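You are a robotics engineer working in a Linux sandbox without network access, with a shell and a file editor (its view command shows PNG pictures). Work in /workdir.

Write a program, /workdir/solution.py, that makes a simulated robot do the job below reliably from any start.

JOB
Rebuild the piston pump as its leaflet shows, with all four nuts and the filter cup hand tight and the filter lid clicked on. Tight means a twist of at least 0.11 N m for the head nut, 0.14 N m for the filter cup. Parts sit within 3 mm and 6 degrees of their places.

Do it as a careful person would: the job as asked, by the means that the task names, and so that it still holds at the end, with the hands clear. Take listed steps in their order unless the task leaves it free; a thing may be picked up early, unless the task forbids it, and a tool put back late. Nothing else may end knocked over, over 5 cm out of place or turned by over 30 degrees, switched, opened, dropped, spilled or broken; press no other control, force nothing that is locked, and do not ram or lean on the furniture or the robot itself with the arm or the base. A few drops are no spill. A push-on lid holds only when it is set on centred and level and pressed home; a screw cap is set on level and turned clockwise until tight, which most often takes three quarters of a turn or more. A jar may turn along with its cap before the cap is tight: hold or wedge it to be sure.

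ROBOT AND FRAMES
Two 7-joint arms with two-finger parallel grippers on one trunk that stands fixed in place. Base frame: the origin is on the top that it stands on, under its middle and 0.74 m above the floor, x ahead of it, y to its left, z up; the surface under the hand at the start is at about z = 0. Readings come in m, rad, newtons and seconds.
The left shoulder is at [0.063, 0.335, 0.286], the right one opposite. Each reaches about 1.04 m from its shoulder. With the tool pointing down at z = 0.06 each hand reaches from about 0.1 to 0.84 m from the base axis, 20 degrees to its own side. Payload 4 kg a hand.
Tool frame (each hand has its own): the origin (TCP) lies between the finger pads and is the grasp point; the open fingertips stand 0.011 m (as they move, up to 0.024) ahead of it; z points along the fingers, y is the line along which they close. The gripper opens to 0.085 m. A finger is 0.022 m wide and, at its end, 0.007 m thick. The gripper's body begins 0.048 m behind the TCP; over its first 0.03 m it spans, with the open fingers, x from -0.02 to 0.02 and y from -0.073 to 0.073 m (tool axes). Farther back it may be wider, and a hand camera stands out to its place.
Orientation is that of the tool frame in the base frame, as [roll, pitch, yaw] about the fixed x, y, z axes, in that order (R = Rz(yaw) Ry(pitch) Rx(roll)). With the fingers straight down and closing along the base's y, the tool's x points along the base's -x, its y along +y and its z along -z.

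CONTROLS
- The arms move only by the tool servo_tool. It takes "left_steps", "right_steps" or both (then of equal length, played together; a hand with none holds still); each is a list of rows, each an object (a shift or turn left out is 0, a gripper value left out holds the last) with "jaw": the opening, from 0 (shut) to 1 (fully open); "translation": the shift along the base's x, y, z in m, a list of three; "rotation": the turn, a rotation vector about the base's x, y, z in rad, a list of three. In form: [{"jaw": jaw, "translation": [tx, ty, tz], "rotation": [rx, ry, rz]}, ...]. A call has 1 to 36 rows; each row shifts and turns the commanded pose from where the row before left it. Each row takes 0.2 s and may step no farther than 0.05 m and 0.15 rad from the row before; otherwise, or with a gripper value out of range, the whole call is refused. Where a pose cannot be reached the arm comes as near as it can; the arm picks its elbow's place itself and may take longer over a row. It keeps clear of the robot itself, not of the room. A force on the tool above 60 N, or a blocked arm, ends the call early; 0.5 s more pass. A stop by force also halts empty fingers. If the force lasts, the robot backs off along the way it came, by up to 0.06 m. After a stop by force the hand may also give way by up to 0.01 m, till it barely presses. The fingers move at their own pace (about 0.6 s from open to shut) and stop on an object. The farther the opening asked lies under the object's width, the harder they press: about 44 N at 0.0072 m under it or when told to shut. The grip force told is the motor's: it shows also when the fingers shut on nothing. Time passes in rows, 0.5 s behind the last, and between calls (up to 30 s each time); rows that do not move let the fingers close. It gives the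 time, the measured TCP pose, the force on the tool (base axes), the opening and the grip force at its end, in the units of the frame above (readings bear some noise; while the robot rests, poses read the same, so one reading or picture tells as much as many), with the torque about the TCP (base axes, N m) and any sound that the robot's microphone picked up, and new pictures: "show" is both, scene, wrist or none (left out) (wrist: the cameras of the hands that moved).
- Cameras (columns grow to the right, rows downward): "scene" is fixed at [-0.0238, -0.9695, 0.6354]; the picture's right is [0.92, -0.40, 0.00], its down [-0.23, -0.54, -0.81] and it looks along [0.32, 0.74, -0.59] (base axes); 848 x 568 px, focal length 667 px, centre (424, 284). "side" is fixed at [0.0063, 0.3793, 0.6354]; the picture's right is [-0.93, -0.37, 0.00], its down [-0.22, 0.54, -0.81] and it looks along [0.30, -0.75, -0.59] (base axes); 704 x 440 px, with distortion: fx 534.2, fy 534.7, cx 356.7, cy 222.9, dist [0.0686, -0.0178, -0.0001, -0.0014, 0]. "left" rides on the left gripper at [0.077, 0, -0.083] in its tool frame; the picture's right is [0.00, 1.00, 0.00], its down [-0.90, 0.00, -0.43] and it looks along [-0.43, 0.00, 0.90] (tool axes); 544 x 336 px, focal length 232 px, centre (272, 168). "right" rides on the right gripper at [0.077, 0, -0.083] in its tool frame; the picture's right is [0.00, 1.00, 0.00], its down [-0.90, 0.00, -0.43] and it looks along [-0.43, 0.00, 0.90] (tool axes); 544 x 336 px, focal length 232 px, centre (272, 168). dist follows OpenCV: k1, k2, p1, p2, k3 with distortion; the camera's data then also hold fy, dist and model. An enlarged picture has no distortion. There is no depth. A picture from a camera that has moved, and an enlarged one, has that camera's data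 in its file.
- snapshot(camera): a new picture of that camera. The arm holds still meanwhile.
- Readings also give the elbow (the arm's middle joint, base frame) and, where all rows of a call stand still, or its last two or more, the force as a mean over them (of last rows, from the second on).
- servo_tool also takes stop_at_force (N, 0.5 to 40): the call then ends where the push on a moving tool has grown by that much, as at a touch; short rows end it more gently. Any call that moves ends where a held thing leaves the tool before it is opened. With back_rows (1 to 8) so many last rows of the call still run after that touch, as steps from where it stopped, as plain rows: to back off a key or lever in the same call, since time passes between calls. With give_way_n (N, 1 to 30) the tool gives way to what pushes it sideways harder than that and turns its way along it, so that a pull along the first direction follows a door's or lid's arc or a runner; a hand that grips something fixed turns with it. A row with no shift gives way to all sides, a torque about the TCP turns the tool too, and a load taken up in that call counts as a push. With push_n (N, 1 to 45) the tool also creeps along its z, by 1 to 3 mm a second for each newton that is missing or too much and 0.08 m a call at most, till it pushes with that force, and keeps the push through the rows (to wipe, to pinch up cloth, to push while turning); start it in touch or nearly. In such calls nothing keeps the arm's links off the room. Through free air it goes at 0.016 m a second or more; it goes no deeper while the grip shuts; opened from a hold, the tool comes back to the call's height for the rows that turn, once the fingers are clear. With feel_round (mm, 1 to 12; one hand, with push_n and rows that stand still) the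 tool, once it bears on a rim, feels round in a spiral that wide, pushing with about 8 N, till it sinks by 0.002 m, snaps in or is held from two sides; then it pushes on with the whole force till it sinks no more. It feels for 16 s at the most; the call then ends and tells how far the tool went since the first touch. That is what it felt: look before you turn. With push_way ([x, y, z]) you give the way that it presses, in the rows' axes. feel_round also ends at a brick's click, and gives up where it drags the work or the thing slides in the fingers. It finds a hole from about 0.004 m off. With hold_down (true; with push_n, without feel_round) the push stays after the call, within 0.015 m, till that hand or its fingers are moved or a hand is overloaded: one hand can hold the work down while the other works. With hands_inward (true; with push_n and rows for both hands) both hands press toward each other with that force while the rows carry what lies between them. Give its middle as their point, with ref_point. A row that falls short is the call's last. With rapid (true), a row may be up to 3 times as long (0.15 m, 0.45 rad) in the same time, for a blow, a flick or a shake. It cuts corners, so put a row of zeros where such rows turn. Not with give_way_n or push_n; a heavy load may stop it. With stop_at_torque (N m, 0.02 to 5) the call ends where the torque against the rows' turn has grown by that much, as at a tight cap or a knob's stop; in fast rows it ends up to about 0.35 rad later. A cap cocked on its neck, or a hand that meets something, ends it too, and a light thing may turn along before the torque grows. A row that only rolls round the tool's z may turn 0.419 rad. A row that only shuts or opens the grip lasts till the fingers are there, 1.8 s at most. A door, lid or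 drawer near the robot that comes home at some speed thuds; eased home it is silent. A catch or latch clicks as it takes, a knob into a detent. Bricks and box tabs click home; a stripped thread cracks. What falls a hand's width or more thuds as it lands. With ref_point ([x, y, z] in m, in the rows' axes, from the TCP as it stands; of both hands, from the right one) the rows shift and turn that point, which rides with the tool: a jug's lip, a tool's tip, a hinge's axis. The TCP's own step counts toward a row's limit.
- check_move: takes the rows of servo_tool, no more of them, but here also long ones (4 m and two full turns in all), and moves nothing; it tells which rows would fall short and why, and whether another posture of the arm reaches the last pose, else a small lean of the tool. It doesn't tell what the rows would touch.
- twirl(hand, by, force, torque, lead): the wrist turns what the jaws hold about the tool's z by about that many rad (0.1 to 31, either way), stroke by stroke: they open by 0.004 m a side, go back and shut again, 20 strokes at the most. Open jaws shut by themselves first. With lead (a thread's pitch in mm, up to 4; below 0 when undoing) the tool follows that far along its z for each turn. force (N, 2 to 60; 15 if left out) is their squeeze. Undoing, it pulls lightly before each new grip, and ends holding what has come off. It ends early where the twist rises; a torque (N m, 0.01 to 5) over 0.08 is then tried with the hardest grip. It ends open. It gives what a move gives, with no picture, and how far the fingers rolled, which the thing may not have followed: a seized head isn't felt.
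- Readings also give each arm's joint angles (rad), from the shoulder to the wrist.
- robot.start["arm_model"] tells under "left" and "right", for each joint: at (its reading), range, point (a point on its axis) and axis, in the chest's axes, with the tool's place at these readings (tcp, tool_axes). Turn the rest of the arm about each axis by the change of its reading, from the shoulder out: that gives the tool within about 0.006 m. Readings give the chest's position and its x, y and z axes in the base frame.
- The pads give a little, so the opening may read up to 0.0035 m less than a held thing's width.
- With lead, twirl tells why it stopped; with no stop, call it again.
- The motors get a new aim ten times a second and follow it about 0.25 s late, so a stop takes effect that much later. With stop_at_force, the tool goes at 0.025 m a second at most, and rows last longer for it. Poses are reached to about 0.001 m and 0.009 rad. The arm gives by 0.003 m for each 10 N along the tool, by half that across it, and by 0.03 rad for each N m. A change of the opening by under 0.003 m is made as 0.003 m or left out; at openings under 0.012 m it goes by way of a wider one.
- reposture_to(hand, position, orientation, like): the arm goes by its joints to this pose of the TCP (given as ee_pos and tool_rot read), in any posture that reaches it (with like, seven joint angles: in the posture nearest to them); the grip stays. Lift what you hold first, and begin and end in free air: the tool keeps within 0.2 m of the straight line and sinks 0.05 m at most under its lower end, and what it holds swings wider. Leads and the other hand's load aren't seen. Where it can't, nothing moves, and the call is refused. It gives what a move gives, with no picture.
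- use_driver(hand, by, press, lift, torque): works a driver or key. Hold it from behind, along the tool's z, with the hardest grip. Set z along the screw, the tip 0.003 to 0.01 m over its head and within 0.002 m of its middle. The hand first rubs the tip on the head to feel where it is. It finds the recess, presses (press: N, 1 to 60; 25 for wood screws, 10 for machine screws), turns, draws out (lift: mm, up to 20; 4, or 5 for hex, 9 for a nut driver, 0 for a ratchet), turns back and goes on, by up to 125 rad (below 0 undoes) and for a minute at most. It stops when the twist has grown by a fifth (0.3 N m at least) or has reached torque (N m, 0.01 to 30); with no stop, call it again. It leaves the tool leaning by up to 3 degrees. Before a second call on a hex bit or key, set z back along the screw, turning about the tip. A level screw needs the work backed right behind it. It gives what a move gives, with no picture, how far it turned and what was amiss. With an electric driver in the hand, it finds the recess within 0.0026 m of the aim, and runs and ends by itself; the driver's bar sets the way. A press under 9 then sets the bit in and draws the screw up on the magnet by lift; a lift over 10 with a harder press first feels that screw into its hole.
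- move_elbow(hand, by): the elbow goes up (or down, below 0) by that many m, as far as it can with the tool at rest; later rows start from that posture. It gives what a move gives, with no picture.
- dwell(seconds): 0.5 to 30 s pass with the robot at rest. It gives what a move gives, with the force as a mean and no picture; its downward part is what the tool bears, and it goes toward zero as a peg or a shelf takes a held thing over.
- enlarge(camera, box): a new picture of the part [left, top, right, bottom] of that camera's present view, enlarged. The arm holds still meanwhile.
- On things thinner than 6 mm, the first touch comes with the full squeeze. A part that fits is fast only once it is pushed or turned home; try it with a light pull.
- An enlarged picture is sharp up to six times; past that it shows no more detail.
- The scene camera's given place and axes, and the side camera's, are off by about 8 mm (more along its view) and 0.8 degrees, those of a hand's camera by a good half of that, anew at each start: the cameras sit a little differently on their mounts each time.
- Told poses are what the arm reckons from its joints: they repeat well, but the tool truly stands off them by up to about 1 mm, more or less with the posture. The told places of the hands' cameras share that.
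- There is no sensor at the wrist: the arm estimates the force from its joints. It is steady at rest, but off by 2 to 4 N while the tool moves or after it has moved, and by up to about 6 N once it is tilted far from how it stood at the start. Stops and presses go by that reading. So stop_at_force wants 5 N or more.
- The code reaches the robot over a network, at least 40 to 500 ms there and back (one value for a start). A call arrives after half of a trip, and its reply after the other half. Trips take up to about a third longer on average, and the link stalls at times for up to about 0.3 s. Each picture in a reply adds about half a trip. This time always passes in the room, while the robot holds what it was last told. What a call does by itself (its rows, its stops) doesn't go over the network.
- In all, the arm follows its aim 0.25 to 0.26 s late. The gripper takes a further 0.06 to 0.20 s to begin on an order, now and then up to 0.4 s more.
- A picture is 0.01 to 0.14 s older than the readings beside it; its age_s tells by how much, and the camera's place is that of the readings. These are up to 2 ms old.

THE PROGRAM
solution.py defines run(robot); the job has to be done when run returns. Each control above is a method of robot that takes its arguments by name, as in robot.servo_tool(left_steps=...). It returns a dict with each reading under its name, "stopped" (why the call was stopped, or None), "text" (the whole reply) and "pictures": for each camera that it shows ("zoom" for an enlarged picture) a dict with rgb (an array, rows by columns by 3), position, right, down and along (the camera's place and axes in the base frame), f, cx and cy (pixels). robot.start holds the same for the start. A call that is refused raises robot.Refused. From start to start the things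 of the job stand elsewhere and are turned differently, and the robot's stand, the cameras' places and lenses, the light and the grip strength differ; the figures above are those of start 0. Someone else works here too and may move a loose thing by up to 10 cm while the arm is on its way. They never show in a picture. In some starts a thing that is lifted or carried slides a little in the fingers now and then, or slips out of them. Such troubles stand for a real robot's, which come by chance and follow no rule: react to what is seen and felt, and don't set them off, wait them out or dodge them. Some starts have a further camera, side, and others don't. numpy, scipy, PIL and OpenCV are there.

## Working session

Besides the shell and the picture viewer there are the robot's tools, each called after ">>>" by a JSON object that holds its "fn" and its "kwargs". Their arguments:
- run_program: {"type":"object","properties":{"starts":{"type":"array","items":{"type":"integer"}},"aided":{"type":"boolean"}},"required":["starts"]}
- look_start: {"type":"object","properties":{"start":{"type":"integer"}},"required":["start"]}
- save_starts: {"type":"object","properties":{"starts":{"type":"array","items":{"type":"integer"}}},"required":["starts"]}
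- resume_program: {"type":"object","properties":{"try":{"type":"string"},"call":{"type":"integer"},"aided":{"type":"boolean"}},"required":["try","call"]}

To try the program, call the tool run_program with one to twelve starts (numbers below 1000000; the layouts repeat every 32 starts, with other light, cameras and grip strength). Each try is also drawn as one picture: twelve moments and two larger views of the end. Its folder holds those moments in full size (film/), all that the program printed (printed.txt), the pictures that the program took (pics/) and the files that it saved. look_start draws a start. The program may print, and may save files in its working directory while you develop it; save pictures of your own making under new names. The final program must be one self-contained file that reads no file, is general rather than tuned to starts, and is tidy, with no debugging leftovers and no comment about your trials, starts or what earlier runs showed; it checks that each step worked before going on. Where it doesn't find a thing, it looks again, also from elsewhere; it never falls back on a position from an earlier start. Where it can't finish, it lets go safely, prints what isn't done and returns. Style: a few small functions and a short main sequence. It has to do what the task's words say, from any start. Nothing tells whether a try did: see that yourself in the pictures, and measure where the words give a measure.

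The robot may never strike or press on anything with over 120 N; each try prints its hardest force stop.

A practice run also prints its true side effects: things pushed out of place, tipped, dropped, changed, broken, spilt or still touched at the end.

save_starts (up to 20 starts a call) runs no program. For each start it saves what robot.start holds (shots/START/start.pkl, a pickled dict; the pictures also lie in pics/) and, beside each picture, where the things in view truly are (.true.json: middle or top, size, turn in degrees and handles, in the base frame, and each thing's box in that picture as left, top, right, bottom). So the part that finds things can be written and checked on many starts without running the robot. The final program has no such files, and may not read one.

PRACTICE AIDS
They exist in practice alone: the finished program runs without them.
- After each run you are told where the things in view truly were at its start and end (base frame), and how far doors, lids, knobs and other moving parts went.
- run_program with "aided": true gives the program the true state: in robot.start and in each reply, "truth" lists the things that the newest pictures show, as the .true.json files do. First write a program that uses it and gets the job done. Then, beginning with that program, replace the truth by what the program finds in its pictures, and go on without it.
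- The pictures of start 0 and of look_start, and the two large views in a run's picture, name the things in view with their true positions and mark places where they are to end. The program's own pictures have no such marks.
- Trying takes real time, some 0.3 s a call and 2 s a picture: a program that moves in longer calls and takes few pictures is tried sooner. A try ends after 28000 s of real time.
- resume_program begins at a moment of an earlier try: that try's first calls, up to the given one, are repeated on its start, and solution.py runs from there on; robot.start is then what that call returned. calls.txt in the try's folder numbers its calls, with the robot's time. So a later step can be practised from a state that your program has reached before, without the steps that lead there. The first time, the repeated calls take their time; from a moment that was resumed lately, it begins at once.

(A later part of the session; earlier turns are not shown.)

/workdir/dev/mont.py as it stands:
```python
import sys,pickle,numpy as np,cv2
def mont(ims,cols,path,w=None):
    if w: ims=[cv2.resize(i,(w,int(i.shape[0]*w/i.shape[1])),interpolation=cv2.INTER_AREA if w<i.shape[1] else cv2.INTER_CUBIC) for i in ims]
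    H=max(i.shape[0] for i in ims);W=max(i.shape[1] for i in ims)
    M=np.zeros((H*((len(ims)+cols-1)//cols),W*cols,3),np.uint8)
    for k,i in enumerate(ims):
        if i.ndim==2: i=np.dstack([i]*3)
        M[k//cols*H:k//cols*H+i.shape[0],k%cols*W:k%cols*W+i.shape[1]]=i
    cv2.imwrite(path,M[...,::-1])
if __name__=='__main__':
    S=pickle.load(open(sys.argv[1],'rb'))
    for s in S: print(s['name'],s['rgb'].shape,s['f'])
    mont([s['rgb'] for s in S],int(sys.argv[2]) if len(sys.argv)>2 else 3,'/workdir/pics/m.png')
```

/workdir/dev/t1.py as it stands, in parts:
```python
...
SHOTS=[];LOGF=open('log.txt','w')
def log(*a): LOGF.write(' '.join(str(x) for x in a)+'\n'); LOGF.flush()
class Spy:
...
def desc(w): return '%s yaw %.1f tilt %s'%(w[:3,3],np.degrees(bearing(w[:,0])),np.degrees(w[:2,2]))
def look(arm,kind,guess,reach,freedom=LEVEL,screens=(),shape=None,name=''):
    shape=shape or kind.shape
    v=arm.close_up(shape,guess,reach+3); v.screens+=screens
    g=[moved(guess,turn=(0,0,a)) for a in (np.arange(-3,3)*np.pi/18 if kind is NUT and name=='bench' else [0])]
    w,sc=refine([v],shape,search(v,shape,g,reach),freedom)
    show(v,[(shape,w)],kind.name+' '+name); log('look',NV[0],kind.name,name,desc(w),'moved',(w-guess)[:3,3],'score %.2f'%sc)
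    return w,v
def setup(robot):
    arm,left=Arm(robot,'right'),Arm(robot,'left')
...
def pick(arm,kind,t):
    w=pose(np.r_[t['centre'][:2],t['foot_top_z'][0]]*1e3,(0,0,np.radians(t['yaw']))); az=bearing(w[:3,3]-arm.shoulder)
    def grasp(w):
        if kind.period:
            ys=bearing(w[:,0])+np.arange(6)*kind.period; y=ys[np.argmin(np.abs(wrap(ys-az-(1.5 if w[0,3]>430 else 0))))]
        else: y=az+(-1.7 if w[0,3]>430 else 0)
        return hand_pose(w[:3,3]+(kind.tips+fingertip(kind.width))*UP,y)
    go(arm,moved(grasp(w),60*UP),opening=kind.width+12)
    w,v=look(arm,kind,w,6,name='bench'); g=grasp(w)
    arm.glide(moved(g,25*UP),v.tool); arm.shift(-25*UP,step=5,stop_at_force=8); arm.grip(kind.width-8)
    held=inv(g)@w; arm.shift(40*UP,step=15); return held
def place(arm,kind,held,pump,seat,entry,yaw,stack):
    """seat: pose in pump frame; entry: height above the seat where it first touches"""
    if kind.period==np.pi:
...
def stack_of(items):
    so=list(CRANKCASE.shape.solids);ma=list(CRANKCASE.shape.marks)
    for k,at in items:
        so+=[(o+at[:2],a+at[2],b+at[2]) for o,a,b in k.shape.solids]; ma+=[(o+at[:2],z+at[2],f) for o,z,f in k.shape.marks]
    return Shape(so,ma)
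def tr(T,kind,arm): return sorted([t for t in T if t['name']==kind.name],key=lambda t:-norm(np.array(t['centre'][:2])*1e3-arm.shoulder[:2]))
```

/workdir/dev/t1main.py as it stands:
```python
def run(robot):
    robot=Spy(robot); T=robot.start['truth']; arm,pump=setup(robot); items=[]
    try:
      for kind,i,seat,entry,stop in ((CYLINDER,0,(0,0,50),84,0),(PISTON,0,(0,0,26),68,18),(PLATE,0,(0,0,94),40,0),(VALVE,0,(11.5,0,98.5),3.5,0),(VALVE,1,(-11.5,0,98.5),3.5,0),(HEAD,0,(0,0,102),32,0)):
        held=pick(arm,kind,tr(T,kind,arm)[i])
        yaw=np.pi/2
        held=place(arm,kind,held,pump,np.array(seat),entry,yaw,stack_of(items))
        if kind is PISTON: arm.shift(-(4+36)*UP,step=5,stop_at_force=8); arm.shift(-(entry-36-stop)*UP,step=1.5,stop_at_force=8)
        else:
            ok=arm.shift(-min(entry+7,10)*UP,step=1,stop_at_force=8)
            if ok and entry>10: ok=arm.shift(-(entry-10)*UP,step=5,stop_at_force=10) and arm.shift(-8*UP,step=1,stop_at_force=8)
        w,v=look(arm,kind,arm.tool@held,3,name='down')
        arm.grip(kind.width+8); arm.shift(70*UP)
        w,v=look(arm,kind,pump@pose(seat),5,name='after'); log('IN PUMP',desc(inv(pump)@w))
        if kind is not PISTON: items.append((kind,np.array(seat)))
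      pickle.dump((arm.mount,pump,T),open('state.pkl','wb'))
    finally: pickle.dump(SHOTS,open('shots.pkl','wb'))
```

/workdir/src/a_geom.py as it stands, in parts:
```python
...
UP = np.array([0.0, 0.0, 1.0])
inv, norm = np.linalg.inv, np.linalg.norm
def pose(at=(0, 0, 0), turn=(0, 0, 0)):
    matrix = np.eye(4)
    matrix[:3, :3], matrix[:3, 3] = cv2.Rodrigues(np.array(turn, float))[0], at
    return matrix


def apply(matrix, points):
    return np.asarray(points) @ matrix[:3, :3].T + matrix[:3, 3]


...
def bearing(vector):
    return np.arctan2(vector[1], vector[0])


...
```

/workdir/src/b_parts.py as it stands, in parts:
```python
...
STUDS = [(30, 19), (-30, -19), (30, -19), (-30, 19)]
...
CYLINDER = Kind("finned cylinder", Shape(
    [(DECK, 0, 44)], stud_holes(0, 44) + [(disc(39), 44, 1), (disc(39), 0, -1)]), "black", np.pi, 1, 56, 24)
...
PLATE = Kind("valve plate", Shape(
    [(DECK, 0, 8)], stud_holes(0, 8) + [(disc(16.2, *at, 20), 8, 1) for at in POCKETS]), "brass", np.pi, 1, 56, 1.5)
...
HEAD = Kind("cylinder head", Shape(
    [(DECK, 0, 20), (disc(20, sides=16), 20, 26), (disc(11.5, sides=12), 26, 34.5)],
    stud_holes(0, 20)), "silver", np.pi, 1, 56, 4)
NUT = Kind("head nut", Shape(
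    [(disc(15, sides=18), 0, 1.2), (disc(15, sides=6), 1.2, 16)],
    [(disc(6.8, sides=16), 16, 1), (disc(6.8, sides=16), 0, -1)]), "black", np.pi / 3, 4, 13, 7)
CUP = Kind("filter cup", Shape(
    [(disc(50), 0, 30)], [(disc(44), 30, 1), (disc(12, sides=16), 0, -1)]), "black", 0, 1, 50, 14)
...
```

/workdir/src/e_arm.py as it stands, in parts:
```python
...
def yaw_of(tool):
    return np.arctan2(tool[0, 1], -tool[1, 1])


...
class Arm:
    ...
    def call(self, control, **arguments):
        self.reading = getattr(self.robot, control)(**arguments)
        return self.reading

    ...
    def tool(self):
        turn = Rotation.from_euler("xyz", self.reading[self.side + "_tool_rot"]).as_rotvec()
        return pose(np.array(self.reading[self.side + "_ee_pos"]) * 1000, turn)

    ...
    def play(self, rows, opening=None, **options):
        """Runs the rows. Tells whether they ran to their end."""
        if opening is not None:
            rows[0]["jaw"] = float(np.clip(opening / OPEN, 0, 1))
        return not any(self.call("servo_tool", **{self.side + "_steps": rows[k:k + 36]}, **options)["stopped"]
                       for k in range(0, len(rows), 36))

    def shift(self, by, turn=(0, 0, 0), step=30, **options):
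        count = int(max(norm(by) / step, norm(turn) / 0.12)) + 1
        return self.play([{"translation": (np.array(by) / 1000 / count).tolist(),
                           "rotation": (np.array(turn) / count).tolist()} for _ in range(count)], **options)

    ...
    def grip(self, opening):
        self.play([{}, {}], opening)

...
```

View /workdir/pics/m.png

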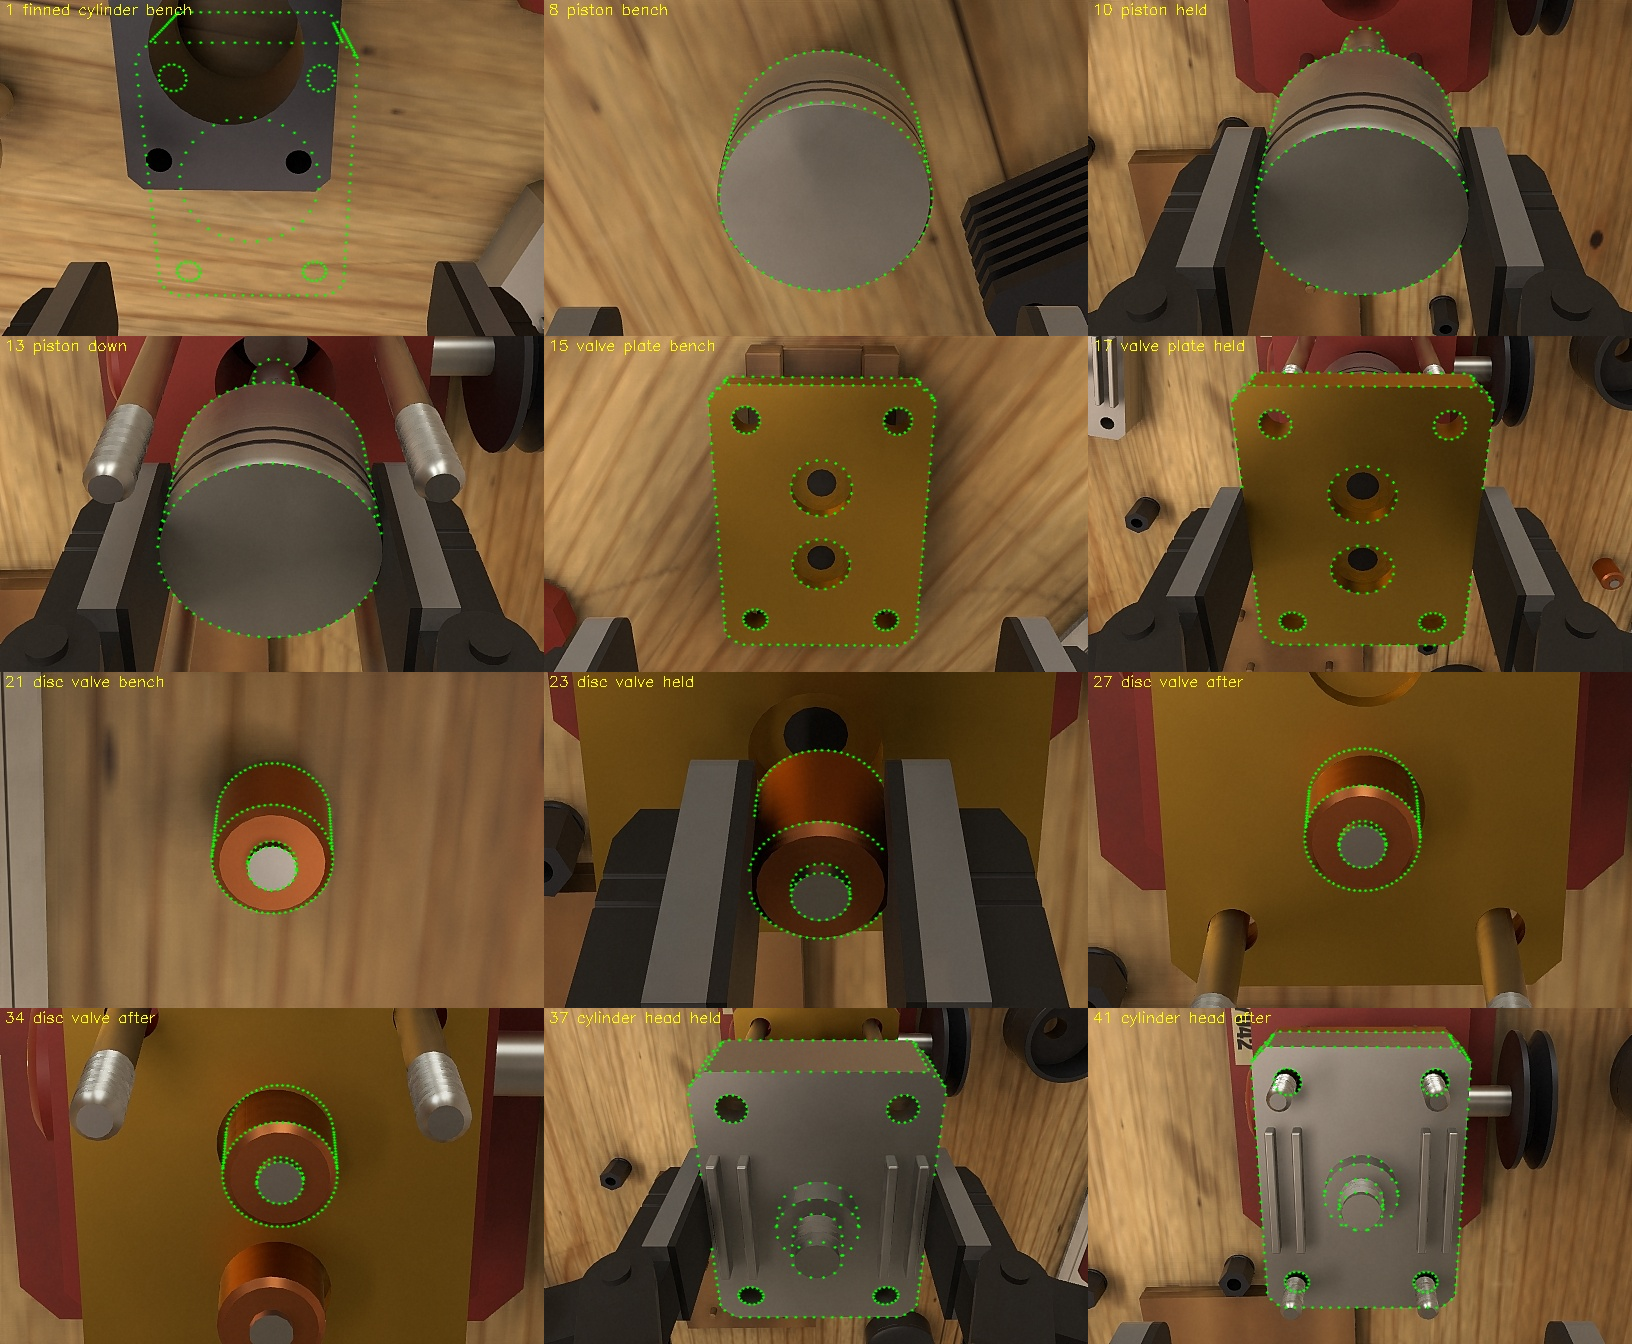

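```bash
cd /workdir; python - <<'E'
s=open('dev/t1.py').read()
s=s.replace("""    w,v=look(arm,kind,w,6,name='bench'); g=grasp(w)
""","""    w,v=look(arm,kind,w,6,name='bench')
    if SC[0]<0.4:
        arm.shift(60*UP); T=arm.robot.snapshot(camera='right')['truth']; t=min([t for t in T if t['name']==kind.name],key=lambda t:norm(np.array(t['centre'])*1e3-w[:3,3])); return pick(arm,kind,t)
    g=grasp(w)
""").replace("    return w,v\n","    SC[0]=sc; return w,v\n").replace("NV=[0]","NV=[0];SC=[0]")
open('dev/t1.py','w').write(s)
s=open('dev/t1main.py').read()
s=s.replace("(11.5,0,98.5),3.5","(11.5,0,98),4").replace("(-11.5,0,98.5),3.5","(-11.5,0,98),4").replace("pickle.dump((arm.mount,pump,T),open('state.pkl','wb'))","pickle.dump((arm.mount,pump,T),open('state.pkl','wb')); log('N',robot.n)")
s=s.replace("stop_at_force=10) and","stop_at_force=15) and")
open('dev/t1main.py','w').write(s)
E
cat src/a_geom.py src/b_parts.py src/c_fit.py src/e_arm.py dev/t1.py dev/t1main.py > solution.py
```

```text
(no output)
```

>>> {"fn": "run_program", "kwargs": {"starts": [15], "aided": true}}

```text
start 15: the program ran to its end; ended at 179 s after 126 calls; force stops 0; side effects: none; picture: runs/011_start15/film.png
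truly, at the start (base frame, m): finned cylinder middle [0.219, 0.023, 0.022], turned -171.0 degrees; piston middle [0.219, 0.119, 0.033], turned 96.0 degrees; valve plate middle [0.425, 0.034, 0.016], turned -56.0 degrees; disc valve middle [0.488, -0.254, 0.008], turned -159.0 degrees; disc valve middle [0.314, -0.404, 0.008], turned -40.0 degrees; cylinder head middle [0.184, -0.106, 0.018], turned -101.0 degrees; pleated filter middle [0.49, -0.42, 0.013], turned -7.0 degrees; head nut middle [0.196, -0.206, 0.008], turned 55.0 degrees; head nut middle [0.27, -0.198, 0.008], turned -97.0 degrees; head nut middle [0.48, -0.359, 0.008], turned 68.0 degrees; head nut middle [0.373, -0.313, 0.008], turned 53.0 degrees; filter cup middle [0.463, -0.102, 0.015], turned -140.0 degrees; filter lid middle [0.399, -0.379, 0.009], turned 94.0 degrees; pump leaflet middle [0.614, -0.105, 0.133], turned -90.0 degrees; pump crankcase middle [0.338, -0.105, 0.067], turned -90.0 degrees; short plate rest middle [0.425, 0.034, 0.006], turned -56.0 degrees
truly, at the end (base frame, m): finned cylinder middle [0.33, -0.105, 0.072], turned -90.0 degrees; piston middle [0.33, -0.105, 0.057], turned 117.0 degrees; valve plate middle [0.33, -0.105, 0.098], turned -90.0 degrees; disc valve middle [0.33, -0.116, 0.106], turned 18.0 degrees; disc valve middle [0.33, -0.093, 0.106], turned 67.0 degrees; cylinder head middle [0.33, -0.105, 0.12], turned -90.0 degrees; pleated filter middle [0.49, -0.42, 0.013], turned -7.0 degrees; head nut middle [0.196, -0.206, 0.008], turned 55.0 degrees; head nut middle [0.27, -0.198, 0.008], turned -97.0 degrees; head nut middle [0.48, -0.359, 0.008], turned 68.0 degrees; head nut middle [0.373, -0.313, 0.008], turned 53.0 degrees; filter cup middle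 [0.463, -0.102, 0.015], turned -140.0 degrees; filter lid middle [0.399, -0.379, 0.009], turned 94.0 degrees; pump crankcase middle [0.338, -0.105, 0.067], turned -90.0 degrees; short plate rest middle [0.425, 0.034, 0.006], turned -56.0 degrees; pegged nut block middle [0.275, -0.283, 0.009], turned -89.0 degrees
```

```bash
cd /workdir; grep -E "IN PUMP|stopped|^N|mount" runs/011_start15/log.txt | cut -c1-300; tail -3 runs/011_start15/calls.txt; python - <<'E'
import pickle,numpy as np
m,p,T=pickle.load(open('runs/011_start15/state.pkl','rb'))
open('dev/state15.py','w').write('MOUNT=np.array(%r);PUMP=np.array(%r);TRUTH=%r\n'%(m.tolist(),p.tolist(),T))
E
cat > dev/t2main.py <<'E'
ITEMS=[(CYLINDER,np.array((0,0,50))),(PLATE,np.array((0,0,94))),(HEAD,np.array((0,0,102)))]
def run(robot):
    robot=Spy(robot); T=TRUTH; arm=Arm.__new__(Arm); arm.robot,arm.side,arm.reading,arm.mount=robot,'right',robot.start,MOUNT; arm.shoulder=np.array([60,-333,286.]); pump=PUMP
    robot.start.setdefault('pictures',{})['right']=dict(f=232.5,cx=272,cy=168)
    try:
      for i in (0,):
        kind=NUT; seat=(*STUDS[i],122)
        held=pick(arm,kind,tr(T,kind,arm)[i])
        held=place(arm,kind,held,pump,np.array(seat),12,np.pi/2,stack_of(ITEMS))
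        ok=arm.shift(-20*UP,step=1,stop_at_force=6)
        w,v=look(arm,kind,arm.tool@held,3,name='down'); log('IN PUMP',desc(inv(pump)@w))
        log('N',robot.n)
        for k in range(4):
            r=arm.call('twirl',hand='right',by=6.28,lead=1.0,torque=0.15); log(r['text'])
            w,v=look(arm,kind,arm.tool@held,4,name='tw'); log('IN PUMP',desc(inv(pump)@w))
    finally: pickle.dump(SHOTS,open('shots.pkl','wb'))
E
cat src/a_geom.py src/b_parts.py src/c_fit.py src/e_arm.py dev/t1.py dev/state15.py dev/t2main.py > solution.py
```

```text
mount [ 1.13 -0.4   4.7 ] [ 3.41  7.63 -1.58] [ 330.83 -105.93    0.  ] yaw -90.1 tilt [0. 0.] 0.732695041111624
IN PUMP [-0.22  0.85 49.95] yaw 0.2 tilt [0. 0.]
IN PUMP [ 0.62  1.04 23.53] yaw 1.1 tilt [0. 0.]
  #62 95.7 servo_tool 9 {'stop_at_force': 8} [ 331.3 -105.2  114.6] F [0.6, 2.7, -3.9] M [-0.29, -0.11, -0.06] w 0.056 32.6 ["stopped in row 9 (right hand): the force on the tool changed by as much as was asked; the commanded pose now lies on the row's line, as far along as the tool got"]
IN PUMP [ 0.07  1.11 93.67] yaw 0.2 tilt [0. 0.]
IN PUMP [11.01  0.9  98.34] yaw -8.6 tilt [0. 0.]
IN PUMP [-12.11   0.18  97.99] yaw 2.7 tilt [0. 0.]
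  #122 175.8 servo_tool 5 {'stop_at_force': 15} [ 330.3 -104.6  141.1] F [-1.1, 0.8, -4.0] M [-0.11, -0.35, 0.03] w 0.056 32.1 ["stopped in row 5 (right hand): the force on the tool changed by as much as was asked; the commanded pose now lies on the row's line, as far along as the tool got"]
IN PUMP [ -0.     0.47 101.91] yaw -0.2 tilt [0. 0.]
N 126
124 177.3 s servo_tool
125 178.7 s servo_tool
126 178.8 s enlarge
```

>>> {"fn": "resume_program", "kwargs": {"try": "011_start15", "call": 126, "aided": true}}

```text
start 15: the program ran to its end; ended at 322 s after 26 calls; force stops 0; side effects: none; picture: runs/012_start15/film.png
truly, at the start (base frame, m): finned cylinder middle [0.219, 0.023, 0.022], turned -171.0 degrees; piston middle [0.219, 0.119, 0.033], turned 96.0 degrees; valve plate middle [0.425, 0.034, 0.016], turned -56.0 degrees; disc valve middle [0.488, -0.254, 0.008], turned -159.0 degrees; disc valve middle [0.314, -0.404, 0.008], turned -40.0 degrees; cylinder head middle [0.184, -0.106, 0.018], turned -101.0 degrees; pleated filter middle [0.49, -0.42, 0.013], turned -7.0 degrees; head nut middle [0.196, -0.206, 0.008], turned 55.0 degrees; head nut middle [0.27, -0.198, 0.008], turned -97.0 degrees; head nut middle [0.48, -0.359, 0.008], turned 68.0 degrees; head nut middle [0.373, -0.313, 0.008], turned 53.0 degrees; filter cup middle [0.463, -0.102, 0.015], turned -140.0 degrees; filter lid middle [0.399, -0.379, 0.009], turned 94.0 degrees; pump leaflet middle [0.614, -0.105, 0.133], turned -90.0 degrees; pump crankcase middle [0.338, -0.105, 0.067], turned -90.0 degrees; short plate rest middle [0.425, 0.034, 0.006], turned -56.0 degrees
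truly, at the end (base frame, m): finned cylinder middle [0.33, -0.105, 0.072], turned -90.0 degrees; piston middle [0.33, -0.105, 0.057], turned 117.0 degrees; valve plate middle [0.33, -0.105, 0.098], turned -90.0 degrees; disc valve middle [0.33, -0.116, 0.106], turned 18.0 degrees; disc valve middle [0.33, -0.093, 0.106], turned 67.0 degrees; cylinder head middle [0.33, -0.105, 0.12], turned -90.0 degrees; pleated filter middle [0.49, -0.42, 0.013], turned -7.0 degrees; head nut middle [0.196, -0.206, 0.008], turned 55.0 degrees; head nut middle [0.27, -0.198, 0.008], turned -97.0 degrees; head nut middle [0.349, -0.135, 0.132], turned 61.0 degrees; head nut middle [0.373, -0.313, 0.008], turned 53.0 degrees; filter cup middle [0.463, -0.102, 0.015], turned -140.0 degrees; filter lid middle [0.399, -0.379, 0.009], turned 94.0 degrees; pump crankcase middle [0.338, -0.105, 0.067], turned -90.0 degrees; pegged nut block middle [0.275, -0.283, 0.009], turned -89.0 degrees; short plate rest middle [0.425, 0.034, 0.006], turned -56.0 degrees
```

```bash
cd /workdir; cat runs/012_start15/log.txt | cut -c1-420 | grep -v -E "^(left|chest|right_elbow|right_joint|clock|right_tool|right_wr|right_mom|right_gr|right_ee)"; python - <<'E'
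import sys,glob; sys.path.insert(0,'dev')
from mont import *
ims=[cv2.imread(f)[...,::-1] for f in sorted(glob.glob('runs/012_start15/v*.jpg'))]
mont(ims,3,'pics/m.png')
E
grep -E "^  #(11[5-9]|12[0-9])" runs/011_start15/log.txt | cut -c1-200
```

```text
  #1 182.3 servo_tool 13 {} [ 480.2 -359.    90.3] F [-0.1, 0.4, -1.9] M [-0.08, -0.23, 0.03] w 0.0256 0.0 []
look 1 head nut bench [ 481.2  -360.32    0.15] yaw 37.9 tilt [0. 0.] moved [ 1.2  -1.32  0.15] score 0.78
  #3 184.2 servo_tool 5 {} [ 480.3 -359.2   56.2] F [1.2, 1.4, -1.9] M [-0.1, -0.04, -0.16] w 0.0256 0.1 []
  #4 186.1 servo_tool 6 {'stop_at_force': 8} [ 479.9 -359.4   30.8] F [0.7, 0.7, -1.9] M [0.12, -0.35, 0.07] w 0.0256 0.0 []
  #5 187.3 servo_tool 2 {} [ 479.9 -359.3   30.9] F [0.7, 0.5, -1.8] M [0.15, -0.35, 0.08] w 0.0128 23.4 []
  #6 188.5 servo_tool 3 {} [ 481.1 -359.7   71.5] F [1.1, 2.3, -1.7] M [-0.29, -0.23, 0.17] w 0.0128 24.0 []
  #7 191.6 servo_tool 12 {} [ 348.4 -195.7  180.7] F [-1.1, 2.3, -0.9] M [-0.38, -0.41, 0.03] w 0.0128 23.7 []
pump [ 331.15 -106.09   -0.16] yaw -90.2 tilt [0. 0.] [ 0.32 -0.16 -0.16] 0.6519352376911434
  #9 193.0 servo_tool 3 {} [ 349.8 -135.   180.4] F [1.8, 1.0, -1.8] M [-0.05, 0.03, -0.07] w 0.0128 24.2 []
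  #10 193.9 servo_tool 1 {} [ 350.  -136.4  168.4] F [-1.3, 0.4, -1.1] M [0.04, -0.3, 0.01] w 0.0128 24.0 []
look 3 head nut held [ 350.82 -137.52  137.3 ] yaw 30.3 tilt [0.16 0.49] moved [ 0.8  -1.12 -0.19] score 0.80
  held [-0.59  0.2  31.09] [0.42 0.1 ]
  err [-0.82  1.32  0.53] [ 0.07 -0.06 -0.18]
  #12 195.1 servo_tool 1 {} [ 350.  -134.8  169.5] F [-0.2, 0.2, -2.8] M [0.05, -0.21, 0.0] w 0.0128 24.3 []
look 4 head nut held [ 350.64 -136.29  138.49] yaw 29.9 tilt [0.13 0.48] moved [ 0.42 -0.84  0.08] score 0.80
  held [-0.58  0.2  31.09] [0.42 0.08]
  err [-0.62  0.1  -0.66] [ 0.06 -0.04  0.29]
  #14 196.2 servo_tool 1 {} [ 349.  -134.7  168.2] F [1.6, 1.1, -1.2] M [-0.02, -0.06, 0.06] w 0.0128 24.0 []
look 5 head nut held [ 349.45 -136.05  137.12] yaw 30.3 tilt [0.12 0.5 ] moved [ 0.3  -0.71 -0.  ] score 0.79
  held [-0.59  0.21 31.09] [0.42 0.05]
  err [ 0.55 -0.16  0.72] [ 0.08 -0.07 -0.2 ]
  #16 197.4 servo_tool 1 {} [ 349.7 -135.1  169.5] F [1.3, -0.6, -1.3] M [0.07, 0.1, 0.18] w 0.0128 24.0 []
  seat z for tool 152.9292403658464 entry 164.9292403658464
  #17 200.8 servo_tool 21 {'stop_at_force': 6} [ 349.2 -135.4  159. ] F [1.3, 0.0, -1.2] M [0.01, 0.03, -0.02] w 0.0128 23.6 ["stopped in row 14 (right hand): the force on the tool changed by as much as was asked; the commanded pose now lies on the row's line, as far along as the tool got"]
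look 6 head nut down [ 350.08 -136.54  127.71] yaw 30.0 tilt [-0.04  0.25] moved [ 0.62 -0.65 -0.19] score 0.79
IN PUMP [ 30.58  19.29 127.71] yaw 120.0 tilt [-0.25 -0.04]
N 18
  #19 223.8 twirl 0 {'hand': 'right', 'by': 6.28, 'lead': 1.0, 'torque': 0.15} [ 349.5 -135.2  158.2] F [-0.3, 1.6, -1.6] M [-0.37, -0.28, 0.2] w 0.0211 0.0 ['fingers rolled: 6.283', 'strokes: 3']
right_mean force: [-0.28, 1.12, -1.42]
fingers rolled: 6.283
strokes: 3
look 7 head nut tw [ 349.98 -135.72  127.09] yaw -150.4 tilt [-0.08 -0.93] moved [ 0.68 -1.39 -0.03] score 0.81
IN PUMP [ 29.76  19.19 127.09] yaw -60.3 tilt [ 0.93 -0.08]
  #21 256.0 twirl 0 {'hand': 'right', 'by': 6.28, 'lead': 1.0, 'torque': 0.15} [ 349.6 -134.9  157.9] F [0.7, 0.5, -0.6] M [0.04, -0.04, 0.13] w 0.0211 0.1 ['fingers rolled: 6.283', 'strokes: 4']
right_mean force: [0.68, 0.56, -0.69]
fingers rolled: 6.283
strokes: 4
look 8 head nut tw [ 349.68 -135.54  126.02] yaw -150.0 tilt [ 0.27 -0.65] moved [ 0.46 -1.35 -0.79] score 0.79
IN PUMP [ 29.58  18.89 126.02] yaw -59.9 tilt [0.65 0.27]
  #23 288.8 twirl 0 {'hand': 'right', 'by': 6.28, 'lead': 1.0, 'torque': 0.15} [ 349.4 -135.5  157.7] F [0.6, 1.5, -0.3] M [-0.13, -0.25, -0.08] w 0.0211 0.1 ['fingers rolled: 6.283', 'strokes: 4']
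right_mean force: [0.72, 1.46, -0.56]
fingers rolled: 6.283
strokes: 4
look 9 head nut tw [ 349.84 -135.69  124.89] yaw -149.6 tilt [ 0.33 -0.82] moved [ 0.86 -0.99 -1.73] score 0.77
IN PUMP [ 29.73  19.06 124.89] yaw -59.5 tilt [0.82 0.33]
  #25 321.3 twirl 0 {'hand': 'right', 'by': 6.28, 'lead': 1.0, 'torque': 0.15} [ 349.5 -135.2  157.2] F [-0.5, -0.3, -2.5] M [0.03, -0.23, 0.05] w 0.0211 0.0 ['fingers rolled: 6.283', 'strokes: 4']
right_mean force: [-0.23, -0.04, -2.49]
fingers rolled: 6.283
strokes: 4
look 10 head nut tw [ 349.76 -135.69  124.09] yaw -149.2 tilt [ 0.46 -1.1 ] moved [ 0.75 -1.44 -2.03] score 0.74
IN PUMP [ 29.73  18.97 124.09] yaw -59.1 tilt [1.1  0.46]
  #116 169.1 servo_tool 3 {} [ 330.5 -103.6  173.2] F [-0.8, 1.5, -4.0] M [-0.18, -0.44, -0.03] w 0.056 32.1 []
  #117 169.9 servo_tool 1 {} [ 331.1 -105.9  161.8] F [-0.4, 1.6, -1.5] M [-0.23, -0.44, -0.02] w 0.056 32.7 []
  #119 171.1 servo_tool 1 {} [ 330.7 -104.5  161. ] F [0.0, 1.6, -2.3] M [-0.12, -0.44, 0.04] w 0.056 31.7 []
  #121 174.2 servo_tool 11 {'stop_at_force': 8} [ 330.3 -104.5  151.2] F [1.3, 2.3, -3.8] M [-0.41, 0.0, 0.16] w 0.056 32.2 []
  #122 175.8 servo_tool 5 {'stop_at_force': 15} [ 330.3 -104.6  141.1] F [-1.1, 0.8, -4.0] M [-0.11, -0.35, 0.03] w 0.056 32.1 ["stopped in row 5 (right hand): the force on the tool changed by as much
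  #124 177.3 servo_tool 2 {} [ 330.3 -104.5  141.3] F [1.2, -0.6, -0.4] M [0.19, -0.01, 0.12] w 0.0643 0.0 []
  #125 178.7 servo_tool 3 {} [ 330.4 -104.9  211.6] F [0.8, 0.2, -2.4] M [-0.11, -0.16, -0.08] w 0.0643 0.1 []
```

View /workdir/pics/m.png

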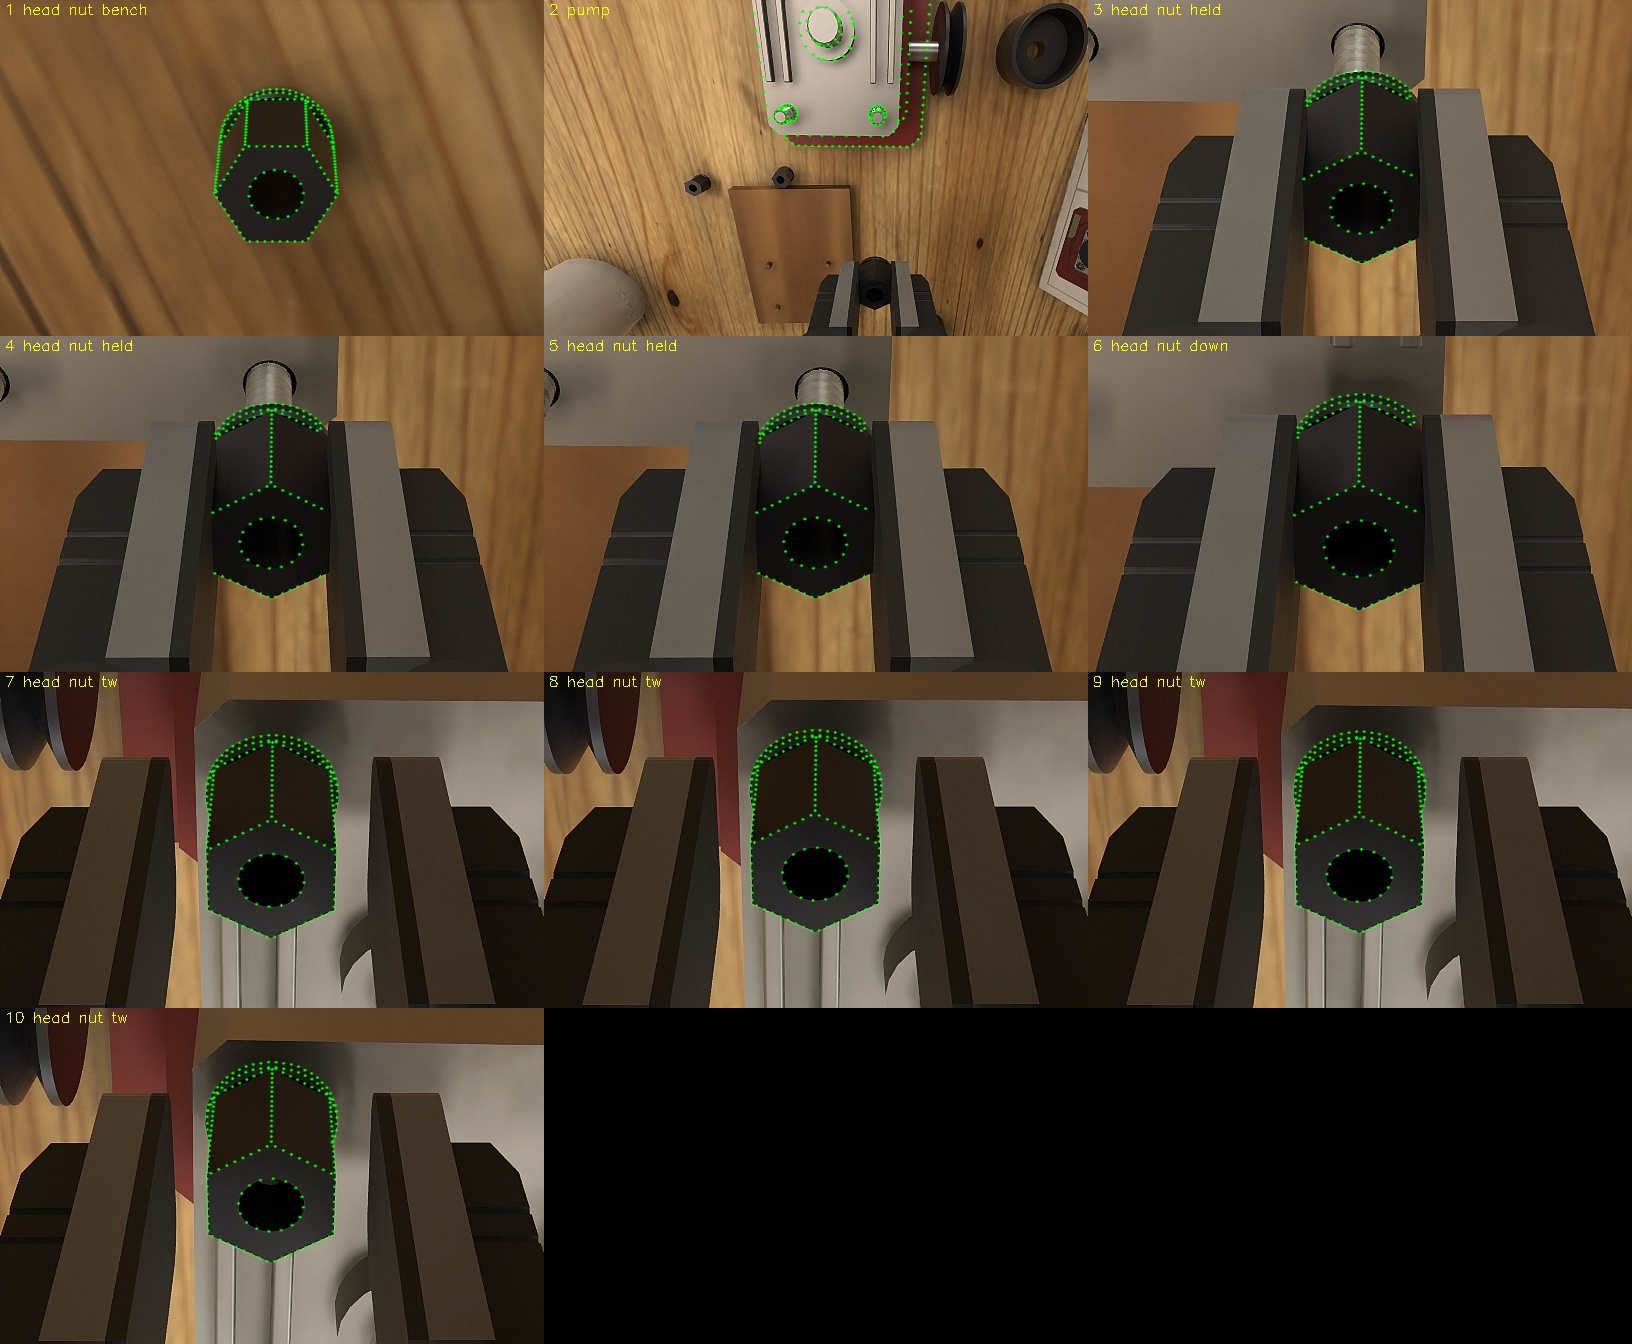

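```bash
cd /workdir; tail -2 runs/012_start15/calls.txt; cat > dev/t2main.py <<'E'
ITEMS=[(CYLINDER,np.array((0,0,50))),(PLATE,np.array((0,0,94))),(HEAD,np.array((0,0,102)))]
def resume(robot):
    robot=Spy(robot); arm=Arm.__new__(Arm); arm.robot,arm.side,arm.mount=robot,'right',MOUNT; arm.shoulder=np.array([60,-333,286.])
    arm.call('dwell',seconds=0.5)
    robot.start.setdefault('pictures',{})['right']=dict(f=232.5,cx=272,cy=168)
    return robot,arm,PUMP,TRUTH
def run(robot):
    robot,arm,pump,T=resume(robot)
    try:
      t0=time.time()
      r=arm.call('twirl',hand='right',by=31,lead=1.0,torque=0.15); log(time.time()-t0)
      w,v=look(arm,NUT,pump@pose((30,19,122),(0,0,2)),4,name='bench'); log('IN PUMP',desc(inv(pump)@w)); arm.shift(40*UP)
      for i in (1,):
        kind=NUT; seat=(*STUDS[i],122)
        held=pick(arm,kind,tr(T,kind,arm)[i])
        held=place(arm,kind,held,pump,np.array(seat),12,np.pi/2,stack_of(ITEMS))
        ok=arm.shift(-20*UP,step=1,stop_at_force=6)
        log('N',robot.n,arm.reading['right_joint angles'],time.time()-t0)
        for k in range(2):
          r=arm.call('twirl',hand='right',by=31,lead=1.0,torque=0.15); log(time.time()-t0)
          w,v=look(arm,NUT,pump@pose((*STUDS[i],122),(0,0,2)),4,name='bench'); log('IN PUMP',desc(inv(pump)@w))
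        arm.shift(40*UP)
    finally: pickle.dump(SHOTS,open('shots.pkl','wb'))
E
cat src/a_geom.py src/b_parts.py src/c_fit.py src/e_arm.py dev/t1.py dev/state15.py dev/t2main.py > solution.py
```

```text
151 321.3 s twirl
152 321.4 s enlarge
```

>>> {"fn": "resume_program", "kwargs": {"try": "012_start15", "call": 152}}

```text
start 15: the program ran to its end; ended at 552 s after 26 calls; force stops 0; side effects: none; picture: runs/013_start15/film.png
truly, at the start (base frame, m): finned cylinder middle [0.219, 0.023, 0.022], turned -171.0 degrees; piston middle [0.219, 0.119, 0.033], turned 96.0 degrees; valve plate middle [0.425, 0.034, 0.016], turned -56.0 degrees; disc valve middle [0.488, -0.254, 0.008], turned -159.0 degrees; disc valve middle [0.314, -0.404, 0.008], turned -40.0 degrees; cylinder head middle [0.184, -0.106, 0.018], turned -101.0 degrees; pleated filter middle [0.49, -0.42, 0.013], turned -7.0 degrees; head nut middle [0.196, -0.206, 0.008], turned 55.0 degrees; head nut middle [0.27, -0.198, 0.008], turned -97.0 degrees; head nut middle [0.48, -0.359, 0.008], turned 68.0 degrees; head nut middle [0.373, -0.313, 0.008], turned 53.0 degrees; filter cup middle [0.463, -0.102, 0.015], turned -140.0 degrees; filter lid middle [0.399, -0.379, 0.009], turned 94.0 degrees; pump leaflet middle [0.614, -0.105, 0.133], turned -90.0 degrees; pump crankcase middle [0.338, -0.105, 0.067], turned -90.0 degrees; short plate rest middle [0.425, 0.034, 0.006], turned -56.0 degrees
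truly, at the end (base frame, m): finned cylinder middle [0.33, -0.105, 0.072], turned -90.0 degrees; valve plate middle [0.33, -0.105, 0.098], turned -90.0 degrees; cylinder head middle [0.33, -0.105, 0.12], turned -90.0 degrees; pleated filter middle [0.49, -0.42, 0.013], turned -7.0 degrees; head nut middle [0.196, -0.206, 0.008], turned 55.0 degrees; head nut middle [0.27, -0.198, 0.008], turned -97.0 degrees; head nut middle [0.349, -0.135, 0.13], turned 47.0 degrees; head nut middle [0.311, -0.075, 0.131], turned 22.0 degrees; filter cup middle [0.463, -0.102, 0.015], turned -140.0 degrees; filter lid middle [0.399, -0.379, 0.009], turned 94.0 degrees; pump crankcase middle [0.338, -0.105, 0.067], turned -90.0 degrees; short plate rest middle [0.425, 0.034, 0.006], turned -56.0 degrees; pegged nut block middle [0.275, -0.283, 0.009], turned -89.0 degrees; piston block middle [0.395, 0.157, 0.016], turned -90.0 degrees; pump leaflet middle [0.614, -0.105, 0.133], turned -90.0 degrees; spring bolt middle [0.298, 0.254, 0.018], turned -90.0 degrees
```

```bash
cd /workdir; cat runs/013_start15/log.txt | cut -c1-520 | grep -v -E "^  (held|err)"
```

```text
  #1 322.6 dwell 0 {'seconds': 0.5} [ 349.6 -135.1  157. ] F [-0.4, -0.4, -2.7] M [0.05, -0.22, 0.05] w 0.0211 0.0 []
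  #2 389.2 twirl 0 {'hand': 'right', 'by': 31, 'lead': 1.0, 'torque': 0.15} [ 349.7 -135.2  155.2] F [0.5, 1.7, -1.5] M [-0.06, -0.23, 0.12] w 0.0211 0.1 ['fingers rolled: 12.462', 'strokes: 7', 'stopped: the twist at the wrist rose to the torque asked for']
158.57621026039124
look 1 head nut bench [ 349.89 -135.98  121.85] yaw 16.5 tilt [0. 0.] moved [ 0.11 -0.02 -0.15] score 0.81
IN PUMP [ 30.02  19.11 121.85] yaw 106.6 tilt [0. 0.]
  #4 390.6 servo_tool 2 {} [ 349.8 -135.3  195.9] F [1.4, 1.4, -0.4] M [-0.15, 0.02, -0.07] w 0.0211 0.0 []
  #5 393.2 servo_tool 10 {} [ 373.1 -313.4   89.6] F [1.1, -0.3, -2.4] M [-0.01, 0.04, 0.2] w 0.0253 0.2 []
look 2 head nut bench [ 373.74 -314.16    0.17] yaw 22.5 tilt [0. 0.] moved [ 0.74 -1.16  0.17] score 0.85
  #7 395.2 servo_tool 5 {} [ 373.  -312.8   57.1] F [-1.2, 3.0, -0.9] M [-0.25, -0.48, 0.01] w 0.0253 0.0 []
  #8 397.0 servo_tool 6 {'stop_at_force': 8} [ 373.4 -312.7   31.4] F [-1.1, 3.0, -0.4] M [-0.5, -0.47, 0.07] w 0.0253 0.1 []
  #9 398.4 servo_tool 2 {} [ 373.3 -312.7   31.4] F [-1.1, 3.0, -0.2] M [-0.49, -0.49, 0.07] w 0.0128 26.1 []
  #10 399.7 servo_tool 3 {} [ 373.4 -313.1   71.7] F [0.3, 1.8, -2.3] M [-0.17, -0.2, 0.03] w 0.0128 26.1 []
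  #11 403.3 servo_tool 15 {} [ 310.8 -135.9  180.7] F [1.0, 1.9, 0.6] M [-0.31, -0.15, 0.02] w 0.0128 25.8 []
pump [ 331.44 -106.21   -0.09] yaw -90.2 tilt [0. 0.] [ 0.61 -0.28 -0.09] 0.5828854075154317
  #13 404.8 servo_tool 3 {} [313.1 -75.2 180.1] F [1.3, 1.1, -2.1] M [-0.15, -0.2, 0.0] w 0.0128 25.8 []
  #14 405.6 servo_tool 1 {} [312.4 -76.5 169.3] F [0.8, 0.9, -0.2] M [-0.3, -0.14, -0.11] w 0.0128 25.7 []
look 4 head nut held [313.08 -77.77 137.89] yaw 90.4 tilt [0.47 0.7 ] moved [ 0.73 -1.33 -0.51] score 0.79
  #16 406.7 servo_tool 1 {} [312.1 -74.5 169.6] F [1.9, 1.1, -1.9] M [-0.26, 0.18, 0.0] w 0.0128 26.3 []
look 5 head nut held [312.51 -75.66 138.18] yaw 90.3 tilt [0.48 0.67] moved [ 0.32 -0.58  0.  ] score 0.79
  #18 407.9 servo_tool 1 {} [312.  -74.4 169.6] F [1.0, 0.7, -1.8] M [-0.08, 0.05, -0.05] w 0.0128 25.7 []
look 6 head nut held [312.57 -75.6  138.37] yaw 90.4 tilt [0.04 0.89] moved [ 0.21 -0.49  0.19] score 0.79
  #20 408.9 servo_tool 1 {} [312.1 -75.8 168.5] F [-0.3, 1.0, -3.3] M [-0.06, -0.18, -0.06] w 0.0128 25.9 []
  seat z for tool 153.33816186857052 entry 165.33816186857052
  #21 412.2 servo_tool 21 {'stop_at_force': 6} [311.8 -75.5 159.3] F [0.1, 1.9, -2.3] M [-0.18, -0.27, 0.01] w 0.0128 25.7 ["stopped in row 13 (right hand): the force on the tool changed by as much as was asked; the commanded pose now lies on the row's line, as far along as the tool got"]
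N 21 [0.536, 0.337, -0.319, 2.011, 0.14, 0.815, 0.637] 184.25183033943176
  #22 478.2 twirl 0 {'hand': 'right', 'by': 31, 'lead': 1.0, 'torque': 0.15} [311.5 -74.9 157.8] F [1.9, 1.6, -0.6] M [-0.12, 0.0, -0.04] w 0.0211 0.1 ['fingers rolled: 17.453', 'strokes: 6']
276.1611728668213
look 7 head nut bench [314.19 -75.72 123.51] yaw -7.8 tilt [0. 0.] moved [2.32 0.19 1.51] score 0.54
IN PUMP [-30.19 -16.68 123.51] yaw 82.3 tilt [0. 0.]
  #24 550.7 twirl 0 {'hand': 'right', 'by': 31, 'lead': 1.0, 'torque': 0.15} [311.9 -75.  158. ] F [2.6, 1.8, -0.8] M [-0.24, 0.17, -0.02] w 0.0211 0.1 ['fingers rolled: 15.708', 'strokes: 6']
411.5736277103424
look 8 head nut bench [312.34 -75.44 123.04] yaw -8.6 tilt [0. 0.] moved [0.47 0.47 1.04] score 0.78
IN PUMP [-30.47 -18.53 123.04] yaw 81.5 tilt [0. 0.]
  #26 552.0 servo_tool 2 {} [312.4 -75.5 198.9] F [1.3, 1.6, -2.4] M [-0.03, -0.05, 0.06] w 0.0211 0.0 []
```

```bash
cd /workdir; tail -1 runs/013_start15/calls.txt; python - <<'E'
s=open('dev/t2main.py').read()
s=s[:s.index('def run(')]+'''
def probe(arm,n,step=0.03):
    arm.grip(0)
    for k in range(n):
        arm.shift((0,0,0),(0,0,-step)); log('   yaw %.3f Mz %.3f w %.1f'%(yaw_of(arm.tool),arm.reading['right_moment'][2],arm.width))
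def run(robot):
    robot,arm,pump,T=resume(robot)
    try:
      t0=time.time()
      kind=NUT; seat=(*STUDS[2],122)
      held=pick(arm,kind,tr(T,kind,arm)[2])
      az=bearing(apply(pump,seat)-arm.shoulder)
      held=place(arm,kind,held,pump,np.array(seat),12,az+2.6,stack_of(ITEMS))
      ok=arm.shift(-20*UP,step=1,stop_at_force=6)
      log('N',robot.n,arm.reading['right_joint angles'],time.time()-t0)
      a=5*np.pi/3/13
      for k in range(6):
          arm.play([{'rotation':[0,0,-a],'translation':[0,0,-0.00083/13]} for _ in range(13)]+[{},{'jaw':21/85}]+[{'rotation':[0,0,a]} for _ in range(13)]+[{},{'jaw':5/85}])
          w,v=look(arm,NUT,pump@pose((*STUDS[2],127-k*0.83),(0,0,2)),4,name='bench'); log('IN PUMP',desc(inv(pump)@w),time.time()-t0,arm.reading['right_joint angles'])
      r=arm.call('twirl',hand='right',by=31,lead=1.0,torque=0.15); log(time.time()-t0)
      w,v=look(arm,NUT,pump@pose((*STUDS[2],122),(0,0,2)),4,name='bench'); log('IN PUMP',desc(inv(pump)@w))
      log('N',robot.n)
      arm.shift((0,0,0),(0,0,(bearing(w[:,0])-yaw_of(arm.tool)+np.pi/6)%(np.pi/3)-np.pi/6))
      probe(arm,14); arm.grip(22)
      w,v=look(arm,NUT,w,4,name='probe'); log('IN PUMP',desc(inv(pump)@w))
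      arm.shift(40*UP)
      kind=CUP; seat=(0,0,128)
      held=pick(arm,kind,tr(T,kind,arm)[0])
      held=place(arm,kind,held,pump,np.array(seat),10,np.pi/2,stack_of(ITEMS))
      ok=arm.shift(-20*UP,step=1,stop_at_force=6)
      w,v=look(arm,kind,arm.tool@held,3,name='down'); log('IN PUMP',desc(inv(pump)@w)); log('N',robot.n)
      r=arm.call('twirl',hand='right',by=31,lead=1.0,torque=0.2); log(time.time()-t0)
      w,v=look(arm,kind,w,4,name='tw'); log('IN PUMP',desc(inv(pump)@w))
    finally: pickle.dump(SHOTS,open('shots.pkl','wb'))
'''
open('dev/t2main.py','w').write(s)
E
cat src/a_geom.py src/b_parts.py src/c_fit.py src/e_arm.py dev/t1.py dev/state15.py dev/t2main.py > solution.py
```

```text
178 552.0 s servo_tool
```

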